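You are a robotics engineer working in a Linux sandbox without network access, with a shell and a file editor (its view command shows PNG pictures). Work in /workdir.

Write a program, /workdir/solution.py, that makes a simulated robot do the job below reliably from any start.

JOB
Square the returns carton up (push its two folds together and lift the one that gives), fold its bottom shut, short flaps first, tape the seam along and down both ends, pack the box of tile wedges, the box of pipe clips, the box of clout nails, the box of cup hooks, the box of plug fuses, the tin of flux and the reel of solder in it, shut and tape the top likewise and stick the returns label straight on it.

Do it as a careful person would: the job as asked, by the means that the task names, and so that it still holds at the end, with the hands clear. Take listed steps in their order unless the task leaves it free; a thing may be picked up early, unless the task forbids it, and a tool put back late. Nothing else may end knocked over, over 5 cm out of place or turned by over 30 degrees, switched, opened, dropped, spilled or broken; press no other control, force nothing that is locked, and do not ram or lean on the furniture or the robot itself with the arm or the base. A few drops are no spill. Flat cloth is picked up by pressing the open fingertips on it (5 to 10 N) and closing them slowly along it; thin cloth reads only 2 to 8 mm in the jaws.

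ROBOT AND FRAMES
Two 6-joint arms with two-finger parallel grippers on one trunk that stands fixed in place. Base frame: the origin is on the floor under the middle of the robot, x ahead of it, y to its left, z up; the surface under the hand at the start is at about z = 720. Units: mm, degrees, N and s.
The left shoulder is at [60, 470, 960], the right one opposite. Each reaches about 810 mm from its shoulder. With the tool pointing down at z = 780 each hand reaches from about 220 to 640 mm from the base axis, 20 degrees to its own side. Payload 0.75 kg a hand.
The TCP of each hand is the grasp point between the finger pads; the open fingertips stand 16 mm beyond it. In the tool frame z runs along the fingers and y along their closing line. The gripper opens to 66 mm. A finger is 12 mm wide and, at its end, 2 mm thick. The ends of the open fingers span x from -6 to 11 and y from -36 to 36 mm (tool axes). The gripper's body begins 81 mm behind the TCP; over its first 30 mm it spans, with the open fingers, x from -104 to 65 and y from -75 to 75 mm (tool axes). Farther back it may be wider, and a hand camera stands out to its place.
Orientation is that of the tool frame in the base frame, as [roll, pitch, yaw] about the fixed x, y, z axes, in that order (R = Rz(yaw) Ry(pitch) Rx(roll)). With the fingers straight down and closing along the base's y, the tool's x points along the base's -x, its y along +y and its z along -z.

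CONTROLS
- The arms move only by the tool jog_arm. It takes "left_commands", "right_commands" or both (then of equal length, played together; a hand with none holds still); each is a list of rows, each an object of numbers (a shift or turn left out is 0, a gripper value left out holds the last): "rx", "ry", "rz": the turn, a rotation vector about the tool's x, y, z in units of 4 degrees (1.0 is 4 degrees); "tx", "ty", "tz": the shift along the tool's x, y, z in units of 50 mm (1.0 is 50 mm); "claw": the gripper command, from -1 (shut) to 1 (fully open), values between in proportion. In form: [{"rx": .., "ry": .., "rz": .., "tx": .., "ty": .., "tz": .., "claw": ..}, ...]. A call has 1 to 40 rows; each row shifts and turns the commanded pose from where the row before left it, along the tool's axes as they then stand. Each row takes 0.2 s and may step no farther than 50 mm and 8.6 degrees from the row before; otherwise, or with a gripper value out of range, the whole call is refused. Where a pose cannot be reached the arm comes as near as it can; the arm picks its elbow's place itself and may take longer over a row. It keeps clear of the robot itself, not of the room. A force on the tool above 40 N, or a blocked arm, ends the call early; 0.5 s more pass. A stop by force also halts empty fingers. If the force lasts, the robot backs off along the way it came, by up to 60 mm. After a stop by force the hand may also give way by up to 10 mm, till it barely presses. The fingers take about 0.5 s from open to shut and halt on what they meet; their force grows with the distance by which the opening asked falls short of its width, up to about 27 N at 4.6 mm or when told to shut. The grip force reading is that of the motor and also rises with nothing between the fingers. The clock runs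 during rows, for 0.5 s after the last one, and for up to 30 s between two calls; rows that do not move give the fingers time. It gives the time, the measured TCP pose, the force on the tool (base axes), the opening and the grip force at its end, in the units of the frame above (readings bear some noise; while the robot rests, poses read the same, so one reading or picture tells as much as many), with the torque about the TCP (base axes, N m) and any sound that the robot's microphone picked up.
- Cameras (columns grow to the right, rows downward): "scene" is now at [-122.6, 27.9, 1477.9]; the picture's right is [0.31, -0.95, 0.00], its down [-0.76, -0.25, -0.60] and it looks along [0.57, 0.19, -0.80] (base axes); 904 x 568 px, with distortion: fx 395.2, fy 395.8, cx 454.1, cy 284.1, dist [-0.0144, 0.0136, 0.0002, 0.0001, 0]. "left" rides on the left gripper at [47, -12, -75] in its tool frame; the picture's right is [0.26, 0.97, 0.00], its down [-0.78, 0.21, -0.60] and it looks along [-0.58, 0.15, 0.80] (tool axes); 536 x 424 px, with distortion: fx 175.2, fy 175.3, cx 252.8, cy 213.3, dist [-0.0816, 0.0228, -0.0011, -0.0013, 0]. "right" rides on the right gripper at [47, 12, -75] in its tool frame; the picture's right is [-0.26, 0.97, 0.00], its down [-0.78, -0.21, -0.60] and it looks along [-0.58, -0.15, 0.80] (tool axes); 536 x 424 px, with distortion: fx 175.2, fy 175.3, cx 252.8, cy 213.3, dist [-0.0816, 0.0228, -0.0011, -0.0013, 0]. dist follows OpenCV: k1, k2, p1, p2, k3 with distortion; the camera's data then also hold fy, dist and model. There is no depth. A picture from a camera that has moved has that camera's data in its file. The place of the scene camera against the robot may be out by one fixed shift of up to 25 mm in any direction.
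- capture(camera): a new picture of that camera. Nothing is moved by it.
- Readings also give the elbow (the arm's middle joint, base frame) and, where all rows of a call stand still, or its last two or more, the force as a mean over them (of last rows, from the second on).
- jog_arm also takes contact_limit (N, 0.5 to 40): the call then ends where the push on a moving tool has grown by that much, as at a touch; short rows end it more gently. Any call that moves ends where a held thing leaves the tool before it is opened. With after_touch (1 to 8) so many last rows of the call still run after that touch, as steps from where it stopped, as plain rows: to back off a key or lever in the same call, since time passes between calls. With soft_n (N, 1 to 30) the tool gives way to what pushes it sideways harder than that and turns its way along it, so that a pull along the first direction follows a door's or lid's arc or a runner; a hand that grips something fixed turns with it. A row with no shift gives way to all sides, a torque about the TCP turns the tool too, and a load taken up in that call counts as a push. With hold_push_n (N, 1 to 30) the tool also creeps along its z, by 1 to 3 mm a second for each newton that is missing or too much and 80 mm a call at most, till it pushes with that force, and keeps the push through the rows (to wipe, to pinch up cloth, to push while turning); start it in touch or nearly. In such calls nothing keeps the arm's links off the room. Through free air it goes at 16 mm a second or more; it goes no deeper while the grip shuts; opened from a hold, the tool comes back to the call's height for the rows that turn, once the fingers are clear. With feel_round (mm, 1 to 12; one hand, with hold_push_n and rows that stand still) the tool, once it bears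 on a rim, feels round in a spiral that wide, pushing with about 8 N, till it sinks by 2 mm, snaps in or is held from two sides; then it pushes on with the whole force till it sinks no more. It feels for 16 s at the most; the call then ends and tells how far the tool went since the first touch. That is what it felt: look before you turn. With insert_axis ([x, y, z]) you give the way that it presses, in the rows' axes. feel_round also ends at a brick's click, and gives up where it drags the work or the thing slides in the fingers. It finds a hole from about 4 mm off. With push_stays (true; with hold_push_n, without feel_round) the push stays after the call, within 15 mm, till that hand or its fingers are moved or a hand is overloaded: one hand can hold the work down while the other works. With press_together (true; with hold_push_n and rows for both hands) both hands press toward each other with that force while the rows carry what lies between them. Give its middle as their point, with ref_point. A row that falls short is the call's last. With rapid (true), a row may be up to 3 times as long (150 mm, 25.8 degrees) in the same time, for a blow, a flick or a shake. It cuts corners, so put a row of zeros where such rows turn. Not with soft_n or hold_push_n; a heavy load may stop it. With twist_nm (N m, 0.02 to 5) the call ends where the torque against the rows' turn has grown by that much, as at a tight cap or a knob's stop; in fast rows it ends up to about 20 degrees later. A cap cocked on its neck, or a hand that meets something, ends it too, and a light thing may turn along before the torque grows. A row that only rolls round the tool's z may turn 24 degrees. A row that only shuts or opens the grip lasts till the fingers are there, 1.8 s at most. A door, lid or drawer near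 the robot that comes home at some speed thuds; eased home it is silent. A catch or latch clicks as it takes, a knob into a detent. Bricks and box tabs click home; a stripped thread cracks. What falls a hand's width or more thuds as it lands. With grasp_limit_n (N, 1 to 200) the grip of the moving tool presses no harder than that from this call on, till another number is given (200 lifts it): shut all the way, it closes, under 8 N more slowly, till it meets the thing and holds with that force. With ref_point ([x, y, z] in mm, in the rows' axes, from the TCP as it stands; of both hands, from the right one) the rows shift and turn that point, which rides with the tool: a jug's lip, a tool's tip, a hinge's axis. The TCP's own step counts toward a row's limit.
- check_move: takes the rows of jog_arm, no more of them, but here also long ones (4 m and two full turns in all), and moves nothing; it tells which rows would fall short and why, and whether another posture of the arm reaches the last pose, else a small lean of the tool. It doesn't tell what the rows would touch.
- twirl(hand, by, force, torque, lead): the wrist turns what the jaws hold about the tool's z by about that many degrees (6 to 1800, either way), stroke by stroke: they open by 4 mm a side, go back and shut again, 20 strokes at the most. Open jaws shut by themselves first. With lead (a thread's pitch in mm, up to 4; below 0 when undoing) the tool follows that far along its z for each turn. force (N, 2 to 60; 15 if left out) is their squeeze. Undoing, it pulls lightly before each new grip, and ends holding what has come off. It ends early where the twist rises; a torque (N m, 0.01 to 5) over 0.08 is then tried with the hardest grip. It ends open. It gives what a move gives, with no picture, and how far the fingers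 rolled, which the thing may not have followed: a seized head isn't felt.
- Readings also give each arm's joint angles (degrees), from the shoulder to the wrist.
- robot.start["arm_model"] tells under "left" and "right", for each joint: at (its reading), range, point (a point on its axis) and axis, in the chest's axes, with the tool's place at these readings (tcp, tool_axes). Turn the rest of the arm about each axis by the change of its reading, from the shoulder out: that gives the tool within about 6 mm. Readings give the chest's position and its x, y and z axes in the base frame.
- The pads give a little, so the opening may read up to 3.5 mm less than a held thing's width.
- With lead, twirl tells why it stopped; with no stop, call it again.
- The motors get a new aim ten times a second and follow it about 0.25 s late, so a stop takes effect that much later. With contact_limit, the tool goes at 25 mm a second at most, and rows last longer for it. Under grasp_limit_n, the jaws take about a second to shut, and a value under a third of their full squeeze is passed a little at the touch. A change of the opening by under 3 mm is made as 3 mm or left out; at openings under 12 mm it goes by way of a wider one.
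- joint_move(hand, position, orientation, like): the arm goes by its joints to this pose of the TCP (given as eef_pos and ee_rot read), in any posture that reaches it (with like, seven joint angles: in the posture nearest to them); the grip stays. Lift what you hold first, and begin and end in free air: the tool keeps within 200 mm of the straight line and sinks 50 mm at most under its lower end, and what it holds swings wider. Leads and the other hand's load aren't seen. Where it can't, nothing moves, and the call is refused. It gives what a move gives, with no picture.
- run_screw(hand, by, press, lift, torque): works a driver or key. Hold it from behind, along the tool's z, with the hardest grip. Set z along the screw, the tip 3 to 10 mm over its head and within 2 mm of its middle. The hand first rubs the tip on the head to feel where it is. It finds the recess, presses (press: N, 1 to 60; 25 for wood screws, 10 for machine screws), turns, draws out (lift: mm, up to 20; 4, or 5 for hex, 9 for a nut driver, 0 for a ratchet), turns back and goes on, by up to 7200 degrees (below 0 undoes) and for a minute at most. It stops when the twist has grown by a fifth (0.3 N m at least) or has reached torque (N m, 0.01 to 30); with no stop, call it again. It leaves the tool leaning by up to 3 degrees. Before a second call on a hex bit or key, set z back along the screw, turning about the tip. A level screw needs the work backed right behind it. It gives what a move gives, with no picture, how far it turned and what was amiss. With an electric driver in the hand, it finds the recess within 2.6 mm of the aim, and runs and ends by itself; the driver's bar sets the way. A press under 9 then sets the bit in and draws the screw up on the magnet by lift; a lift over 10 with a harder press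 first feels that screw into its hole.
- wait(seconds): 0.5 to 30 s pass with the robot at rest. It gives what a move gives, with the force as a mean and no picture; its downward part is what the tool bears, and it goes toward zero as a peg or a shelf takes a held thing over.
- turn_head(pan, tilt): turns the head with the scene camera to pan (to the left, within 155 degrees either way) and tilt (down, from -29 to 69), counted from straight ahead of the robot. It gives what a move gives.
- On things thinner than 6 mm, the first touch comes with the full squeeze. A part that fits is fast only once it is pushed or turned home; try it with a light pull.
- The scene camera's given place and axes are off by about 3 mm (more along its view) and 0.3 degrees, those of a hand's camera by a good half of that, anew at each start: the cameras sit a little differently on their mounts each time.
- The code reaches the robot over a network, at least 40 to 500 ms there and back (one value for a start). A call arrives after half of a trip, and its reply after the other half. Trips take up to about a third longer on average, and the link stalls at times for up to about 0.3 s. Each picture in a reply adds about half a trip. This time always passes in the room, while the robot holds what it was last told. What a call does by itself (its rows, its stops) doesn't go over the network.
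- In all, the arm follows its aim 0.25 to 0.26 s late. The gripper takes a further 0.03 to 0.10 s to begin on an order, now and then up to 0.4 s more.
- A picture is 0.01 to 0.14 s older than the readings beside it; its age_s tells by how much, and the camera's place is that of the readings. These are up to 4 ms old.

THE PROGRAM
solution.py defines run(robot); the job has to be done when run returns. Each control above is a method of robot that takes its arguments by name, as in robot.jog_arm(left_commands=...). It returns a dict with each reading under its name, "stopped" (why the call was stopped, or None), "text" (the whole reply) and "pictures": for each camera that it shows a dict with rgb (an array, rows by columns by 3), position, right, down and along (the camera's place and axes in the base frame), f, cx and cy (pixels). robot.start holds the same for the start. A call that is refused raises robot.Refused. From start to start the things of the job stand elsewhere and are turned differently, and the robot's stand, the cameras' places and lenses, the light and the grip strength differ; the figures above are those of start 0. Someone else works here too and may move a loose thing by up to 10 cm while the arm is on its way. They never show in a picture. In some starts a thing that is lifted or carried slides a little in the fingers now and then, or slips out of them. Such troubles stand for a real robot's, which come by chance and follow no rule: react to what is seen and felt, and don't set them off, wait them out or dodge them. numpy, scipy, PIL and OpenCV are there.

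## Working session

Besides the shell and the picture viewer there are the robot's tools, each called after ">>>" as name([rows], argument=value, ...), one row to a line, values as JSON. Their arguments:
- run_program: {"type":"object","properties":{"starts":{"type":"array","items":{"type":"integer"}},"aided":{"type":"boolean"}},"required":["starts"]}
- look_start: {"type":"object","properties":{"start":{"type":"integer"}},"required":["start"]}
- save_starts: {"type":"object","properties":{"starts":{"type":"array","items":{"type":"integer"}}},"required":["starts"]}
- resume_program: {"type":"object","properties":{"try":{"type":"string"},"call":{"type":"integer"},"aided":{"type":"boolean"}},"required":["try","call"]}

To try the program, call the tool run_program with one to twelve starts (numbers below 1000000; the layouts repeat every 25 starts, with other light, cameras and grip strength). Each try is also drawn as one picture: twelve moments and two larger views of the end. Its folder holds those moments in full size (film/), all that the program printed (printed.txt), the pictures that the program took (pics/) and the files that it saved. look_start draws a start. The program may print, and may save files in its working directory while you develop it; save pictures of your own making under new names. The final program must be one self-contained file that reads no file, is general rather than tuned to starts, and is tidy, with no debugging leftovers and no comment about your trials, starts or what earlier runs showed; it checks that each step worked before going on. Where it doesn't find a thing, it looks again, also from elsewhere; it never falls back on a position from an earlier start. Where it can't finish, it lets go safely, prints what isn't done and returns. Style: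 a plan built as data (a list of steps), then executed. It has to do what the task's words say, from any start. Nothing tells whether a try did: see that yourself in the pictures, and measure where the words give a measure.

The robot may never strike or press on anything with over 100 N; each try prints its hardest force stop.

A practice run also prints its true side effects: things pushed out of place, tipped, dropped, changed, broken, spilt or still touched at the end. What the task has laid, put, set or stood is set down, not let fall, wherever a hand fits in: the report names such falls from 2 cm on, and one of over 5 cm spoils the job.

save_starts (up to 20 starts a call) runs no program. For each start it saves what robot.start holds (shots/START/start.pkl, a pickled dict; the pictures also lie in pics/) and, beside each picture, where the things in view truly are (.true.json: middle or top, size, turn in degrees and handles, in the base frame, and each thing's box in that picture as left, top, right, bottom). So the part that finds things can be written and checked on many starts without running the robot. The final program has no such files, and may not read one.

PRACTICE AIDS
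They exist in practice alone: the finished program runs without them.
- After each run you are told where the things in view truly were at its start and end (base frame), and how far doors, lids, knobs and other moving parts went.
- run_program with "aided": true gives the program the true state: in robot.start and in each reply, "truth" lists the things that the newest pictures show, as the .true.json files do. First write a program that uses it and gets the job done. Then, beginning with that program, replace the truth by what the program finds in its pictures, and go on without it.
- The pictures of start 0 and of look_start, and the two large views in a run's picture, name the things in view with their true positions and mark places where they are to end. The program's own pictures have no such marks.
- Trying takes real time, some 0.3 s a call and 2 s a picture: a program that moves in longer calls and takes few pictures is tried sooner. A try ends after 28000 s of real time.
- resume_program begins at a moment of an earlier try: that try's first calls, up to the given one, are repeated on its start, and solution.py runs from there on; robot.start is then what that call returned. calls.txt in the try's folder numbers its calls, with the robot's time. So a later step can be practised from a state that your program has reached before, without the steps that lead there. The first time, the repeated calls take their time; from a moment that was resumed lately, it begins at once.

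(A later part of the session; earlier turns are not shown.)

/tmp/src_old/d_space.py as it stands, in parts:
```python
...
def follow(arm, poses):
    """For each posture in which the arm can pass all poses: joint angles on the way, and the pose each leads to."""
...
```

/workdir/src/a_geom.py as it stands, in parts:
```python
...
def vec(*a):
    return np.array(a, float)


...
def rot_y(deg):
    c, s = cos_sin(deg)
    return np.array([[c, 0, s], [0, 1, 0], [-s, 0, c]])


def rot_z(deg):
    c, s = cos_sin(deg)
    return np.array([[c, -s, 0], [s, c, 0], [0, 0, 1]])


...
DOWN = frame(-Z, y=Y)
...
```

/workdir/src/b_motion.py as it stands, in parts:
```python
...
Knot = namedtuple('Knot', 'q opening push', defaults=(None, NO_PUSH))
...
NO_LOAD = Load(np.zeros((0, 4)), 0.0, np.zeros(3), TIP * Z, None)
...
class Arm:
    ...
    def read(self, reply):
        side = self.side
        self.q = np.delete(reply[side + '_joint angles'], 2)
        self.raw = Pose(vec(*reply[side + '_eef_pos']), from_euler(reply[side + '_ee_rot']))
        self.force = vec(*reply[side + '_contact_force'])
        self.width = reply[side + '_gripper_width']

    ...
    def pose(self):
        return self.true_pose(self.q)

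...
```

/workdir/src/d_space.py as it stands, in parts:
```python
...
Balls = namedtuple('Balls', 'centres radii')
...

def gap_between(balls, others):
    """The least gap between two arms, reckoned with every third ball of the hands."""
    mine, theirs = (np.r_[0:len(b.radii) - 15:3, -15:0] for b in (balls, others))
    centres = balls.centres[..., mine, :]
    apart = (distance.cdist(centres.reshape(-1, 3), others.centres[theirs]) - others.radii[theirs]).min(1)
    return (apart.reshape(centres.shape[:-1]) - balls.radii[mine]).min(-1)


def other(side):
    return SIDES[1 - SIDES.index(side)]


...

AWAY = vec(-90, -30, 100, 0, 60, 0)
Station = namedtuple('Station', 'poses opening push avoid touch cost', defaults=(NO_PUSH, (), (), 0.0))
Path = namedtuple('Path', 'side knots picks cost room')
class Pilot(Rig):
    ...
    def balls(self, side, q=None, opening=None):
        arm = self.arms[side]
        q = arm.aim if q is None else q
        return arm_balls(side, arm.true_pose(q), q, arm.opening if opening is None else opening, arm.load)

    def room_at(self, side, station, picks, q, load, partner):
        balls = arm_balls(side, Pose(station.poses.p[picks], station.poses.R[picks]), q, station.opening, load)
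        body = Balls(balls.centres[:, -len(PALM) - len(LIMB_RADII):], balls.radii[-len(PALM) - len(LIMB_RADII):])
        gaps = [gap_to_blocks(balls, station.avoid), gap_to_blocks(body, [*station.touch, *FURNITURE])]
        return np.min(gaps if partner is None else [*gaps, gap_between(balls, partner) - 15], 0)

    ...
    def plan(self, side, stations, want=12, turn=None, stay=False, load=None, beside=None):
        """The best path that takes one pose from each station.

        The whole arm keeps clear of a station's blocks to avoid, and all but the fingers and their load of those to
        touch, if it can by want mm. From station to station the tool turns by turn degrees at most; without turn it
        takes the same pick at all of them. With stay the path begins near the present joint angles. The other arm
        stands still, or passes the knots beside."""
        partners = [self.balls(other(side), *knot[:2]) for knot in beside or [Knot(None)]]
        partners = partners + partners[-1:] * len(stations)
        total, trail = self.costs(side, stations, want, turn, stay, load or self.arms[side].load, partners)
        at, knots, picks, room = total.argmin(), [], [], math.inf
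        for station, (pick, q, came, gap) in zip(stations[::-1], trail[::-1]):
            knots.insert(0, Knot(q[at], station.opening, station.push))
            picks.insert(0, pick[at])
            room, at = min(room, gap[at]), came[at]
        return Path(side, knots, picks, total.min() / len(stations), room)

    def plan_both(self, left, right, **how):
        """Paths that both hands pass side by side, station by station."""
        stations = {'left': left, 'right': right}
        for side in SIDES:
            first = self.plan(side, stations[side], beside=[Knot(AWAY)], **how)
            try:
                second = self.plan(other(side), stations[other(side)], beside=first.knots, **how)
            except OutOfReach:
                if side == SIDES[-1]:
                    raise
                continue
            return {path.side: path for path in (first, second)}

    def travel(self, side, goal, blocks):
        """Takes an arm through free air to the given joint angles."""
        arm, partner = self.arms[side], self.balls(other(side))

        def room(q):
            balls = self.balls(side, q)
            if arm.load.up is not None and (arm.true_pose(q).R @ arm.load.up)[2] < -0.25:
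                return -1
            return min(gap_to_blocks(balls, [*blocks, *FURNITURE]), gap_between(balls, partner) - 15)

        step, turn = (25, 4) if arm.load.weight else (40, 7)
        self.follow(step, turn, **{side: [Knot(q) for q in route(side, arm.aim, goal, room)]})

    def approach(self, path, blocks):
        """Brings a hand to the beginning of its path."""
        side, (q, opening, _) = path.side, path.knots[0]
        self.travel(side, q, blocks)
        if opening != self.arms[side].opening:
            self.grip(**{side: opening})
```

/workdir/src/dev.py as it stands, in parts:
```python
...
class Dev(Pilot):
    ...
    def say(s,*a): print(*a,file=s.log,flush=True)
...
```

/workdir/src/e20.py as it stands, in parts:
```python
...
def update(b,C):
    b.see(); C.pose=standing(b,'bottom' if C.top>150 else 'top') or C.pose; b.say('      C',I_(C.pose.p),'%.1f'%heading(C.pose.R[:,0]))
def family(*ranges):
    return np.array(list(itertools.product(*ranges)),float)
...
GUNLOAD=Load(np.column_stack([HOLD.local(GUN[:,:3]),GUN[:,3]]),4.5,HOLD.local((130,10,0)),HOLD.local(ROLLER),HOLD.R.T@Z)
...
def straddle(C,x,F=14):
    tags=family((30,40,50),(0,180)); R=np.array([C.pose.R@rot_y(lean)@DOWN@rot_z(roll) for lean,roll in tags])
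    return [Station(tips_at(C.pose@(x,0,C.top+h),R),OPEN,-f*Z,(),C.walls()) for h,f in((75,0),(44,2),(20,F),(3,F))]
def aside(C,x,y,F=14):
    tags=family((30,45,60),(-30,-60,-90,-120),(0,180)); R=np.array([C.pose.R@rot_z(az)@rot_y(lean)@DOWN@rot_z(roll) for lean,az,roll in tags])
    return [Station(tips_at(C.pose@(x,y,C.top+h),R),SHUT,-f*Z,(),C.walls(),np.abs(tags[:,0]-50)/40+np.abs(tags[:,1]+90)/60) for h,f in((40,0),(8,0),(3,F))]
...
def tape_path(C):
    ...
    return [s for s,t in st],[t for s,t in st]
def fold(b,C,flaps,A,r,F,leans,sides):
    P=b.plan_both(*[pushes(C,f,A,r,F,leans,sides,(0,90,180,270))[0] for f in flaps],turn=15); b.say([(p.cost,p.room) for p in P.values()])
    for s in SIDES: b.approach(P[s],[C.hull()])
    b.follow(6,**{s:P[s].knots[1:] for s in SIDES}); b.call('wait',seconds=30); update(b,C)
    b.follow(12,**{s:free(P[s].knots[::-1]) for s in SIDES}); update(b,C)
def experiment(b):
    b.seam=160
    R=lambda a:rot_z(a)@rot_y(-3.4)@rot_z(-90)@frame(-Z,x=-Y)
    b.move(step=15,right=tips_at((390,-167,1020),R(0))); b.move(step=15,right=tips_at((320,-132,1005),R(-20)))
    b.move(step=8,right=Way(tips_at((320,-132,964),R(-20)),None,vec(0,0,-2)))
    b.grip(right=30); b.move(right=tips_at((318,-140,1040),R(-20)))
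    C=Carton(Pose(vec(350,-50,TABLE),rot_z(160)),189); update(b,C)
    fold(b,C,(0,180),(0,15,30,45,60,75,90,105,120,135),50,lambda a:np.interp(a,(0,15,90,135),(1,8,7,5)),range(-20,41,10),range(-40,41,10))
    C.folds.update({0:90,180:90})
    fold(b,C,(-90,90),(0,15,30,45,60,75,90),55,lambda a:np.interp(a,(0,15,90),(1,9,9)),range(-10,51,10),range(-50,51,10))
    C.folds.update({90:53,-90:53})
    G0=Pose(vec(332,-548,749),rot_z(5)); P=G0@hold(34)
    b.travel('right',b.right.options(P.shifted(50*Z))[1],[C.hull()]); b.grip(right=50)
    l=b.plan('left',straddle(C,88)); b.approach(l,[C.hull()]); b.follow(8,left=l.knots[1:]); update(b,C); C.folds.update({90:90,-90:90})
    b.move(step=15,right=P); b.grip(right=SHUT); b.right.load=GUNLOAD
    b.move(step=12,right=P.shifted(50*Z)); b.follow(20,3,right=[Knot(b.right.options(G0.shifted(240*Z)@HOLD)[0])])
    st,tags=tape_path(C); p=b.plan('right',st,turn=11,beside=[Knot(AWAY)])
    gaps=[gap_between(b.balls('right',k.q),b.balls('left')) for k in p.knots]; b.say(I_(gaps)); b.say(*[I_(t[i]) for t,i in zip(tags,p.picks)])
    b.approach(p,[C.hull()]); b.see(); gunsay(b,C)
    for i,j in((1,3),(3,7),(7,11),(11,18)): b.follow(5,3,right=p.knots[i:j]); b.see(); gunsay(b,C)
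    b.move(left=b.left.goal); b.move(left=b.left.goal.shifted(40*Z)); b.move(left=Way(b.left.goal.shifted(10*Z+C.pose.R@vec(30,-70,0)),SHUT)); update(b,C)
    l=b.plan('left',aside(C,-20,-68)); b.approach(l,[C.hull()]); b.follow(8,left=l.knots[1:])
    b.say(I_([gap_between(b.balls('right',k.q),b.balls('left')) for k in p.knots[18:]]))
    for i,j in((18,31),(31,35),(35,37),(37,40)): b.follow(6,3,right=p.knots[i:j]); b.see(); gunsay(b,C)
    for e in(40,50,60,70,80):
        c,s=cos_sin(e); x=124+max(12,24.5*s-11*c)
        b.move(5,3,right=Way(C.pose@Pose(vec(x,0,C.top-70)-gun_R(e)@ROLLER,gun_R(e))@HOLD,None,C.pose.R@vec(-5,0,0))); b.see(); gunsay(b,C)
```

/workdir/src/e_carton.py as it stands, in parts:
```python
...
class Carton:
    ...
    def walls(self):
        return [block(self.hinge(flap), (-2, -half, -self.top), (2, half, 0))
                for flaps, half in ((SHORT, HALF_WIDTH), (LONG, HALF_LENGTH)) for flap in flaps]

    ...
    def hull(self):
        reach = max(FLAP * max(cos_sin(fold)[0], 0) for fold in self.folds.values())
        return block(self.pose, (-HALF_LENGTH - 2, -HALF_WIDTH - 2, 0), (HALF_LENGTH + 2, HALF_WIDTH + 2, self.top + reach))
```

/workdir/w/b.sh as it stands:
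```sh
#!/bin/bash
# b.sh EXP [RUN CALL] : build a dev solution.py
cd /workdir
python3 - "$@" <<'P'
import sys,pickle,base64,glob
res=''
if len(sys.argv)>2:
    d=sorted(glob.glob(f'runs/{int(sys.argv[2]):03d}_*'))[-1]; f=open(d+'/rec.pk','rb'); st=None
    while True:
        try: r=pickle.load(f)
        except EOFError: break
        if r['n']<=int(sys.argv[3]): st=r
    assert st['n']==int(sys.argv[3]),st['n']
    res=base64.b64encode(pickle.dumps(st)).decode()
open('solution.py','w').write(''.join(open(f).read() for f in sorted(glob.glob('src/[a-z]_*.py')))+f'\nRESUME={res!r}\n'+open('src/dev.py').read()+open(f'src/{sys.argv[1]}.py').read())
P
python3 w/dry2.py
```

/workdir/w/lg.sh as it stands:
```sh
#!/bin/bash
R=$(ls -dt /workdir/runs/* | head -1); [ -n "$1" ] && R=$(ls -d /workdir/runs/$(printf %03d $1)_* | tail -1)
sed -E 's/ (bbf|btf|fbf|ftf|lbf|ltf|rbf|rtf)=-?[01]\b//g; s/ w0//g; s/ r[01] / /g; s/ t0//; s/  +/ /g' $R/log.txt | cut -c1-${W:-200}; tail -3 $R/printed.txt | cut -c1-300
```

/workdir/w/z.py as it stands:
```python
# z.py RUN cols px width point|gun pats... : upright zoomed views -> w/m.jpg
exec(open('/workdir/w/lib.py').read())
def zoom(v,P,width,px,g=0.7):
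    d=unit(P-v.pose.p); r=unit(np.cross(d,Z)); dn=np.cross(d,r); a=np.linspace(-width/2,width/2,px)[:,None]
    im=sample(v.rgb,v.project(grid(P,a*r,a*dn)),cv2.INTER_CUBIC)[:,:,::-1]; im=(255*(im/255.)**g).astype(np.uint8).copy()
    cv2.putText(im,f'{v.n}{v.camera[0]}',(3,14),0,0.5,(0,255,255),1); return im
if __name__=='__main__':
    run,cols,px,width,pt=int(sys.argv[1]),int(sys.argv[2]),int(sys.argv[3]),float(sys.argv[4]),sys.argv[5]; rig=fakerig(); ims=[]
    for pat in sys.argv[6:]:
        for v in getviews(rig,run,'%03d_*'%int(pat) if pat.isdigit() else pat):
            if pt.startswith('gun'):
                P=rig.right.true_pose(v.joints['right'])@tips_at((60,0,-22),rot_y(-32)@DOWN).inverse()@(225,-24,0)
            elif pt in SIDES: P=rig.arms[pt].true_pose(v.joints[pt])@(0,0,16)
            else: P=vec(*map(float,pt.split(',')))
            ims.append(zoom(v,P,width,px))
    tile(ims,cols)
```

```bash
cd /workdir; python3 - <<'P'
s=open('src/d_space.py').read()
i=s.index('def gap_between'); j=s.index('def other')
s=s[:i]+'''def coarse(balls):
    """An arm's balls with only every third one of the hand."""
    some = np.r_[0:len(balls.radii) - 15:3, -15:0]
    return Balls(balls.centres[..., some, :], balls.radii[some])


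def gap_between(balls, others):
    centres, radii = coarse(balls)
    apart = (distance.cdist(centres.reshape(-1, 3), others.centres) - others.radii).min(1)
    return (apart.reshape(centres.shape[:-1]) - radii).min(-1)


'''+s[j:]
s=s.replace('''    def room_at(''','''    def swept(self, side, knots=(Knot(None),)):
        """The room that an arm takes as it stands, or at all of some knots."""
        return Balls(*map(np.concatenate, zip(*(coarse(self.balls(side, *knot[:2])) for knot in knots))))

    def room_at(''')
s=s.replace('''        stands still, or passes the knots beside."""
        partners = [self.balls(other(side), *knot[:2]) for knot in beside or [Knot(None)]]
        partners = partners + partners[-1:] * len(stations)
''','''        takes the room that beside lists, station by station (None for none), or else stands as it does."""
        partners = beside or [self.swept(other(side))]
        partners = partners + partners[-1:] * len(stations)
''')
s=s.replace("beside=[Knot(AWAY)], **how)","beside=[None], **how)")
s=s.replace('''            try:
                second = self.plan(other(side), stations[other(side)], beside=first.knots, **how)''','''            taken = [self.swept(side, [knot]) for knot in first.knots]
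            try:
                second = self.plan(other(side), stations[other(side)], beside=taken, **how)''')
s=s.replace("arm, partner = self.arms[side], self.balls(other(side))","arm, partner = self.arms[side], self.swept(other(side))")
s=s.replace("AWAY = vec(-90, -30, 100, 0, 60, 0)\n","")
open('src/d_space.py','w').write(s)
s=open('src/x1.py').read()
s=s.replace("tags=family((30,40,50),(0,180)); R=np.array([C.pose.R@rot_y(lean)@DOWN@rot_z(roll) for lean,roll in tags])","tags=family((30,40,50,60),(0,-10,-20,-30),(0,180)); R=np.array([C.pose.R@rot_z(az)@rot_y(lean)@DOWN@rot_z(roll) for lean,az,roll in tags])")
s=s.replace("OPEN,-f*Z,(),C.walls()) for h,f in((75","OPEN,-f*Z,(),C.walls(),np.abs(tags[:,1])/60) for h,f in((75")
open('src/x1.py','w').write(s+"AWAY=vec(-90,-30,100,0,60,0)\n")
s=open('src/e20.py').read(); s=s[s.index('def fold'):]
s=s.replace("    l=b.plan('left',straddle(C,88)); b.approach(l,[C.hull()]); b.follow(8,left=l.knots[1:]); update(b,C); C.folds.update({90:90,-90:90})\n","""    hull=C.hull(); C.folds.update({90:90,-90:90}); st,tags=tape_path(C); p=b.plan('right',st,turn=11,beside=[None],load=GUNLOAD)
    b.right.load=GUNLOAD; room=b.swept('right',p.knots[:16]); b.right.load=NO_LOAD
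    l=b.plan('left',straddle(C,95),beside=[None,None,None,room]); b.say(l.picks,l.room); b.approach(l,[hull]); b.follow(8,left=l.knots[1:]); update(b,C)
""")
s=s.replace("beside=[Knot(AWAY)]","beside=[None]").replace("b.balls('left'))","b.swept('left'))").replace("(11,18)","(11,16)").replace("(18,31)","(16,31)").replace("[18:]","[16:]").replace("aside(C,-20,-68))","aside(C,-20,-68),beside=[b.swept('right',p.knots[15:])])")
open('src/e20.py','w').write(open('src/x1.py').read()+s)
P
time w/b.sh e20 29 38; grep -v '^[0-9]* \+\(grip \)\?[LR] \|^   ' w/dry/log.txt
```

```text
dry ok
[(np.float64(0.5364225864092691), np.float64(9.999984741210938)), (np.float64(0.7960309460237474), np.float64(3.6257326036797437))]
[(np.float64(0.4217448942845279), np.float64(11.294828414916992)), (np.float64(0.4781276063515754), np.float64(14.63840103149414))]
[np.int64(16), np.int64(16), np.int64(16), np.int64(16)] 13.449650611854324
233,217,209,214,219,218,217,213,214,211,190,156,130,85,52,28,23,18,18,18,15,13,13,6,-1,-12,-22,-24,-24,-45,-41,-49,-55,-59,-53,-43,-46,-40,-28,-22
85,0,0 85,0,0 85,0,0 85,0,0 85,0,0 85,0,0 85,0,0 80,0,0 80,0,0 80,0,0 75,0,0 68,-4,0 60,-8,4 52,-8,0 44,-4,0 36,0,0 36,0,0 36,0,0 36,0,0 36,0,0 36,0,0 36,0,0 36,0,0 36,0,0 36,0,0 36,0,0 36,0,0 36,0,0 36,0,0 32,0,0 28,0,0 25,0,0 25,0,0 25,0,0 25,0,0 25,0,0 25,0,0 25,0,0 25,0,0 25,0,0
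44,37,33,32,33,38,45,53,62,72,82,92,102,113,124,133,139,143,146,148,152,155,159,163
real	0m7.599s
user	0m9.898s
sys	0m0.627s
```

>>> resume_program(try="runs/029_start7", call=38, aided=true)

```text
start 7: the program ran to its end; ended at 293 s after 66 calls; force stops 0; side effects: returns front bottom is still touched; returns gun is still touched; picture: runs/036_start7/film.png
truly, at the start (base frame, mm): returns carton middle [390.0, -75.0, 722.0], turned -90.0 degrees; box of tile wedges middle [391.0, 173.0, 738.0], turned -16.0 degrees; returns carton inside top [345.0, -75.0, 808.0], turned -90.0 degrees; box of pipe clips middle [247.0, 144.0, 737.0], turned -10.0 degrees; box of clout nails middle [556.0, 247.0, 736.0], turned 45.0 degrees; box of cup hooks middle [244.0, 295.0, 734.0], turned -54.0 degrees; box of plug fuses middle [572.0, -89.0, 731.0], turned -177.0 degrees; tin of flux middle [621.0, 72.0, 737.0], turned -66.0 degrees; reel of solder middle [452.0, 312.0, 734.0], turned -78.0 degrees; returns label middle [615.0, -395.0, 795.0], turned -90.0 degrees; returns carton front bottom flap middle [296.0, -75.0, 722.0], turned to 0.0 degrees (shut 90.0, open 0.0); returns carton left bottom flap middle [300.0, -40.0, 729.0], turned to 0.0 degrees (shut 90.0, open 0.0); returns carton left wall middle [390.0, -40.0, 729.0], turned to 2.0 degrees (shut 90.0, open 0.0); returns carton back bottom flap middle [296.0, -245.0, 732.0], turned to 0.0 degrees (shut 90.0, open 0.0); returns carton back wall middle [390.0, -245.0, 732.0], turned to 178.0 degrees (shut 90.0, open 0.0); returns carton left top flap middle [480.0, -40.0, 729.0], turned to 0.0 degrees (shut 90.0, open 0.0)
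truly, at the end (base frame, mm): returns carton middle [392.0, 22.0, 856.0], turned 159.0 degrees; box of tile wedges middle [393.0, 177.0, 738.0], turned -15.0 degrees; box of pipe clips middle [247.0, 144.0, 737.0], turned -10.0 degrees; box of clout nails middle [556.0, 247.0, 736.0], turned 45.0 degrees; box of cup hooks middle [244.0, 295.0, 734.0], turned -54.0 degrees; box of plug fuses middle [572.0, -89.0, 731.0], turned -177.0 degrees; tin of flux middle [621.0, 72.0, 737.0], turned -66.0 degrees; reel of solder middle [452.0, 312.0, 734.0], turned -78.0 degrees; returns label middle [615.0, -395.0, 795.0], turned -90.0 degrees; returns carton front bottom flap middle [376.0, -18.0, 907.0], turned to 90.3 degrees (shut 90.0, open 0.0); red tape gun middle [279.0, -16.0, 1054.0], turned -24.0 degrees; returns carton back bottom flap middle [340.0, -98.0, 907.0], turned to 90.2 degrees (shut 90.0, open 0.0); returns carton right bottom flap middle [285.0, -30.0, 903.0], turned to 90.3 degrees (shut 90.0, open 0.0); returns carton right wall middle [245.0, -14.0, 856.0], turned to 88.4 degrees (shut 90.0, open 0.0); returns carton back wall middle [325.0, -138.0, 856.0], turned to 91.6 degrees (shut 90.0, open 0.0); returns carton right top flap middle [245.0, -14.0, 766.0], turned to -0.0 degrees (shut 90.0, open 0.0)
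truly, parts that move: returns carton front bottom flap turns from 90 (shut) to 0 (open) degrees: 0 at the start, -0.2 to 90.3 on the way, 90.3 at the end; returns carton left bottom flap turns from 90 (shut) to 0 (open) degrees: 0 at the start, 0 to 144.9 on the way, 90.1 at the end; returns carton left wall turns from 90 (shut) to 0 (open) degrees: 2 at the start, 2 to 88.4 on the way, 88.4 at the end; returns carton back bottom flap turns from 90 (shut) to 0 (open) degrees: 0 at the start, -2.7 to 90.3 on the way, 90.2 at the end; returns carton back wall turns from 90 (shut) to 0 (open) degrees: 178 at the start, 91.2 to 178 on the way, 91.6 at the end; returns carton left top flap turns from 90 (shut) to 0 (open) degrees: 0 at the start, 0 to 0 on the way, -0 at the end; returns carton right bottom flap turns from 90 (shut) to 0 (open) degrees: -0 at the start, -0 to 141.5 on the way, 90.3 at the end; returns carton right wall turns from 90 (shut) to 0 (open) degrees: 88.1 at the start, 87.5 to 88.8 on the way, 88.4 at the end
```

```bash
cd /workdir; w/lg.sh | sed -E 's/ (bbf|fbf|lbf|rbf|bw|lw|rw)=(89|90|91)//g; s/ gun [-0-9,]+ t[0-9]+ h[-0-9,]+//'; python3 w/z.py 36 5 256 460 340,-50,920 '*scene'
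```

```text
39 R 389,-166,1037 e 0,1,1 F -2,-2,-1 w2
40 R 321,-132,1019 e 2,-1,-2 F 3,4,0 w2
41 R 318,-133,978 e -1,-1,-2 F 0,0,2 w2
42 grip R 318,-133,977 e -1,-1,-3 F 0,0,2 w30
43 R 319,-142,1058 e 1,-2,2 F 1,1,-2 w30
 [44s] C 391,22,856 y161 t90 bw=92 rw=88
 C 358,-58,720 159.5
[(np.float64(0.5430876946634601), np.float64(9.999992370605469)), (np.float64(0.7998641013398463), np.float64(3.6257267228316152))]
45 L 201,0,967 e 0,-1,-1 F -1,4,0
46 R 510,-123,969 e -1,-2,2 F -6,-4,-1 w30
47 grip R 510,-122,970 e -1,-1,2 F -2,-1,1
48 L 277,-28,883 e -3,1,-3 F 2,4,1 R 438,-91,882 e -2,-2,-4 F -8,-3,2
 [50s] C 388,21,856 y161 t90 bw=92 lbf=145 lw=88 rbf=142 rw=88
 C 356,-60,720 158.3
51 L 202,-1,968 e 1,-1,0 F 1,-5,0 R 510,-120,969 e -1,2,1 F 8,2,1
 [52s] C 388,21,856 y161 t90 lbf=88 lw=88 rbf=86 rw=88
 C 356,-60,720 159.5
[(np.float64(0.42021654447151613), np.float64(11.29481315612793)), (np.float64(0.4807665435319602), np.float64(9.014301300048828))]
53 L 406,71,972 e 1,0,0 F 0,0,0
54 R 313,-179,982 e -1,1,4 F 2,2,1
55 L 371,-20,920 e -1,-2,-1 F 1,-1,12 R 344,-94,925 e 0,-2,-2 F 1,2,16
 [57s] C 390,18,856 y159 t90
 C 357,-62,720 158.2
58 L 405,73,974 e 0,2,1 F 4,-3,-2 R 314,-180,977 e 0,0,0 F -3,-2,-1
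 [59s] C 391,19,856 y159 t90 bbf=53 bw=92 fbf=53 lw=88
 C 358,-61,720 157.7
60 R 384,-542,791 e 1,1,1 F 1,0,1
61 grip R 382,-542,790 e -1,2,0 F 0,0,0 w50
[np.int64(16), np.int64(16), np.int64(16), np.int64(16)] 13.449652960982583
62 L 258,-21,996 e 0,-1,2 F -1,0,0
63 grip L 258,-20,995 e 0,1,0 F 1,0,1 w66
64 L 259,-17,919 e 1,3,-3 F 0,1,18 w66
 [65s] C 391,19,856 y159 t90 bw=92 rw=88
 C 357,-62,720 157.9
66 R 382,-544,741 e -1,-1,1 F -1,0,2 w50
67 grip R 382,-545,742 e 0,-1,2 F -3,1,2 w22
68 R 384,-546,790 e 1,-2,0 F 3,-1,-8 w22
69 R 383,-545,982 e 1,-2,2 F 2,1,-6 w22
234,217,210,214,219,218,217,213,214,211,190,157,130,86,53,29,23,19,18,19,15,14,13,7,-1,-12,-21,-25,-24,-45,-41,-49,-55,-58,-53,-43,-46,-40,-28,-23
85,0,0 85,0,0 85,0,0 85,0,0 85,0,0 85,0,0 85,0,0 80,0,0 80,0,0 80,0,0 75,0,0 68,-4,0 60,-8,4 52,-8,0 44,-4,0 36,0,0 36,0,0 36,0,0 36,0,0 36,0,0 36,0,0 36,0,0 36,0,0 36,0,0 36,0,0 36,0,0 36,0,0 36,0,0 
70 R 523,-119,1038 e -2,2,5 F -5,-2,-4 w22
 [71s] C 391,19,856 y159 t90 bw=92 rw=88
 gun h err -1,-3,-6 roller -158,-2,132
72 R 501,-111,1031 e -1,1,-3 F 10,0,-3 w22
 [73s] C 391,19,856 y159 t90 rw=88
 gun h err 1,-3,-7 roller -131,-1,125
74 R 498,-106,1090 e -5,5,-1 F 5,0,-7 w22 heard: rip
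 [75s] C 387,21,860 y159 t90 bw=92 rw=88
 gun h err 2,-3,-7 roller -125,-3,184
76 R 465,-98,1101 e 4,-3,-7 F 7,3,-2 w22
 [77s] C 391,19,856 y159 t90 bw=92 rw=88
 gun h err 0,-3,-7 roller -128,4,194
79 R 302,-32,1057 e 0,-2,0 F 0,-2,1 w22 heard: rip
 [80s] C 391,19,856 y159 t90 bw=92 rw=88
 gun h err -4,-4,-6 roller -67,3,201
81 L 258,-21,919 e -1,0,-3 F 0,0,4 w66
82 L 257,-20,960 e -1,1,-3 F 1,-1,-4 w66
83 L 258,55,973 e 2,-1,0 F 0,-4,-1
 [84s] C 391,19,856 y159 t90 rw=88
 C 357,-61,720 157.7
85 L 405,6,961 e -1,1,0 F -4,4,0
86 L 404,5,921 e -2,0,-2 F 2,-2,17
44,38,34,32,34,38,45,53,63,72,83,93,103,114,125,134,139,144,146,148,152,156,160,164
87 R 118,43,1035 e 0,-1,-2 F 1,-4,2 w22 heard: rip, rip, rip, rip, rip
 [88s] C 391,19,856 y159 t90 lw=88
 gun h err -4,-4,-7 roller 113,3,200
89 R 100,54,1022 e 8,-1,5 r3 F 1,-2,-1 w22
 [90s] C 391,19,856 y159 t90 lw=88
 gun h err -6,-4,-7 roller 124,1,201
91 R 104,55,1006 e 11,0,14 r7 F -2,1,4 w22
 [92s] C 391,19,856 y159 t90 lw=88
 gun h err -5,-4,-8 roller 113,-2,198
93 R 104,56,961 e 12,1,13 r11 Q-1,-1,0,-2,-1,-11 F 0,0,6 w26 heard: rip
 [94s] C 391,19,856 y159 t90 lw=88
 gun h err -5,-6,-16 roller 109,-3,161
95 R 137,44,1001 e 13,-1,18 r11 Q-1,-1,0,-2,-1,-11 F -1,4,4 w26 heard: rip
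 [96s] C 391,19,856 y159 t90 lw=88
 gun h err -1,-9,-18 roller 100,-5,160
97 R 162,34,1022 e 13,0,20 r12 Q-1,-1,0,-3,-1,-11 F -2,4,6 w27 heard: rip
 [98s] C 391,19,856 y159 t90 lw=88
 gun h err 3,-10,-17 roller 94,-8,160
99 R 186,23,1042 e 13,-1,27 r13 Q-1,-2,-1,-3,-1,-12 F -2,4,9 w28
 [100s] C 391,18,856 y159 t90 lw=88
 gun h err 6,-11,-17 roller 92,-10,162
101 R 211,12,1060 e 12,-2,36 r14 Q-1,-3,-1,-4,-1,-12 F -3,2,14 w28 heard: rip
 [102s] C 391,17,856 y159 t90 lw=88
 gun h err 10,-12,-17 roller 91,-14,166
103 R 235,3,1074 e 9,0,48 r17 Q-1,-4,-2,-3,0,-15 F -3,3,20 w30
 [104s] C 392,22,856 y159 t90 ftf=3 lw=88
 gun h err 13,-12,-15 roller 93,-21,172
(1280, 1280, 3)
```

View /workdir/w/m.jpg

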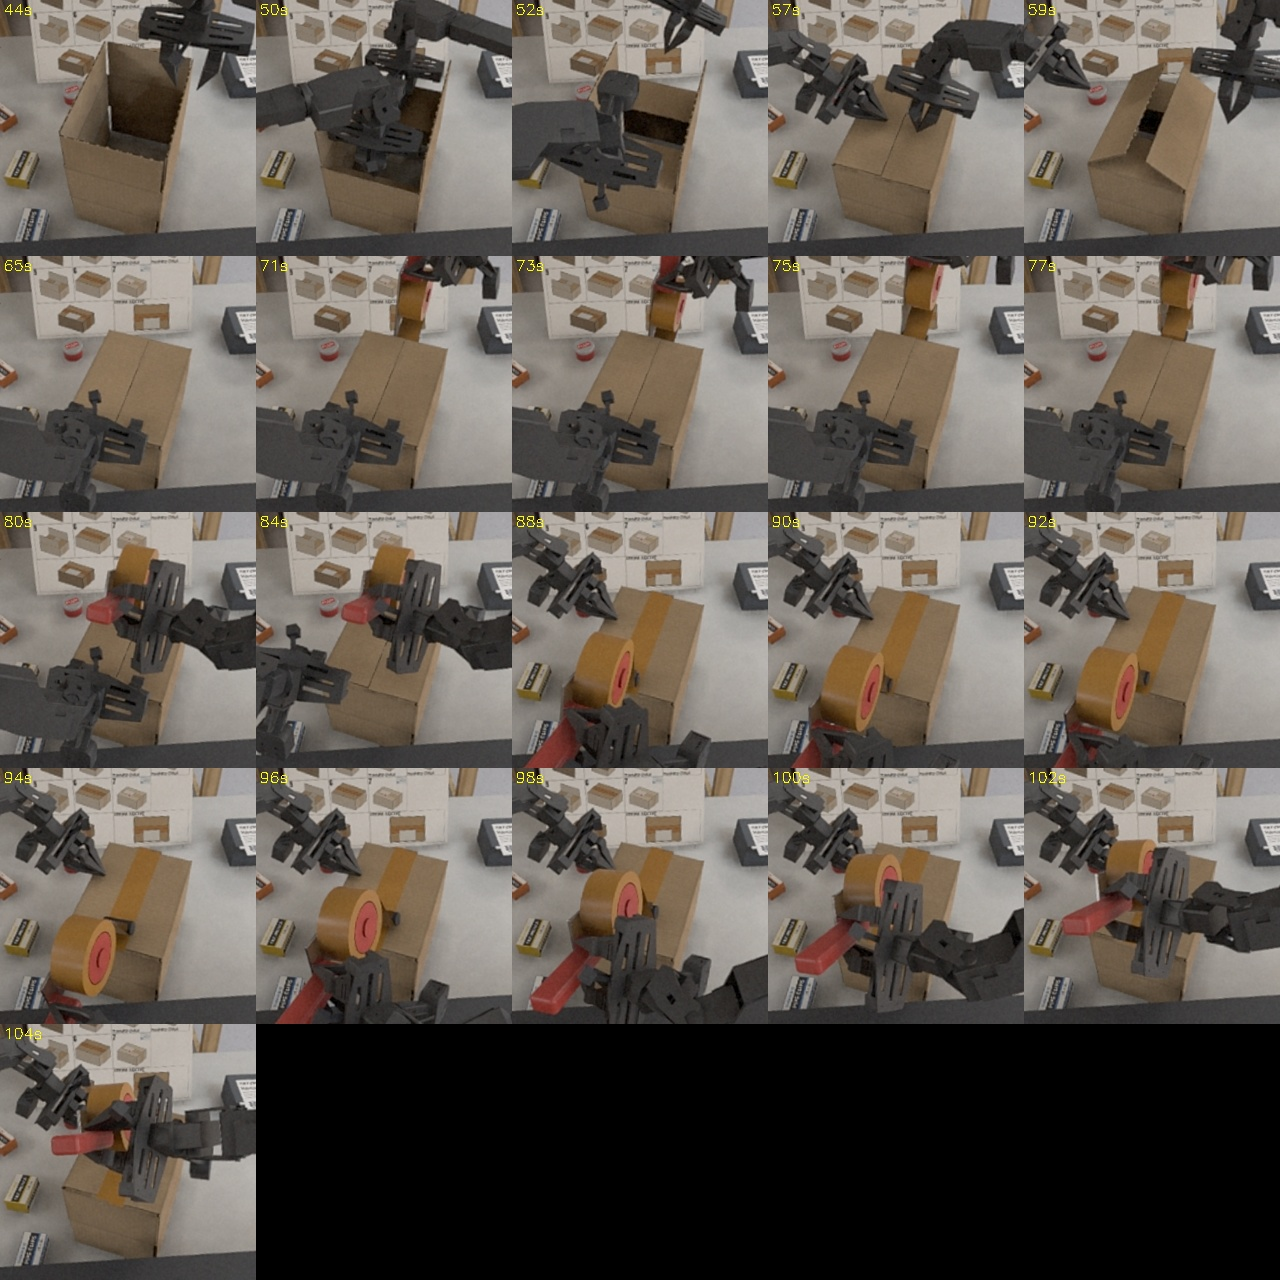

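```bash
cd /workdir; ls; wc -l src/*.py
```

```text
pics
runs
shots
solution.py
src
start0
w
  187 src/a_geom.py
  166 src/b_motion.py
  165 src/c_sight.py
  230 src/d_space.py
   51 src/dev.py
   24 src/e1.py
   10 src/e10.py
   24 src/e11.py
   28 src/e12.py
   26 src/e13.py
   44 src/e14.py
   39 src/e15.py
   39 src/e16.py
   52 src/e17.py
   48 src/e18.py
   54 src/e19.py
   24 src/e2.py
   84 src/e20.py
   22 src/e3.py
   27 src/e4.py
   49 src/e5.py
   24 src/e6.py
   21 src/e7.py
   36 src/e8.py
   26 src/e9.py
   40 src/e_carton.py
   42 src/kin.py
  102 src/mot0.py
   50 src/x1.py
   17 src/x2.py
 1751 total
```

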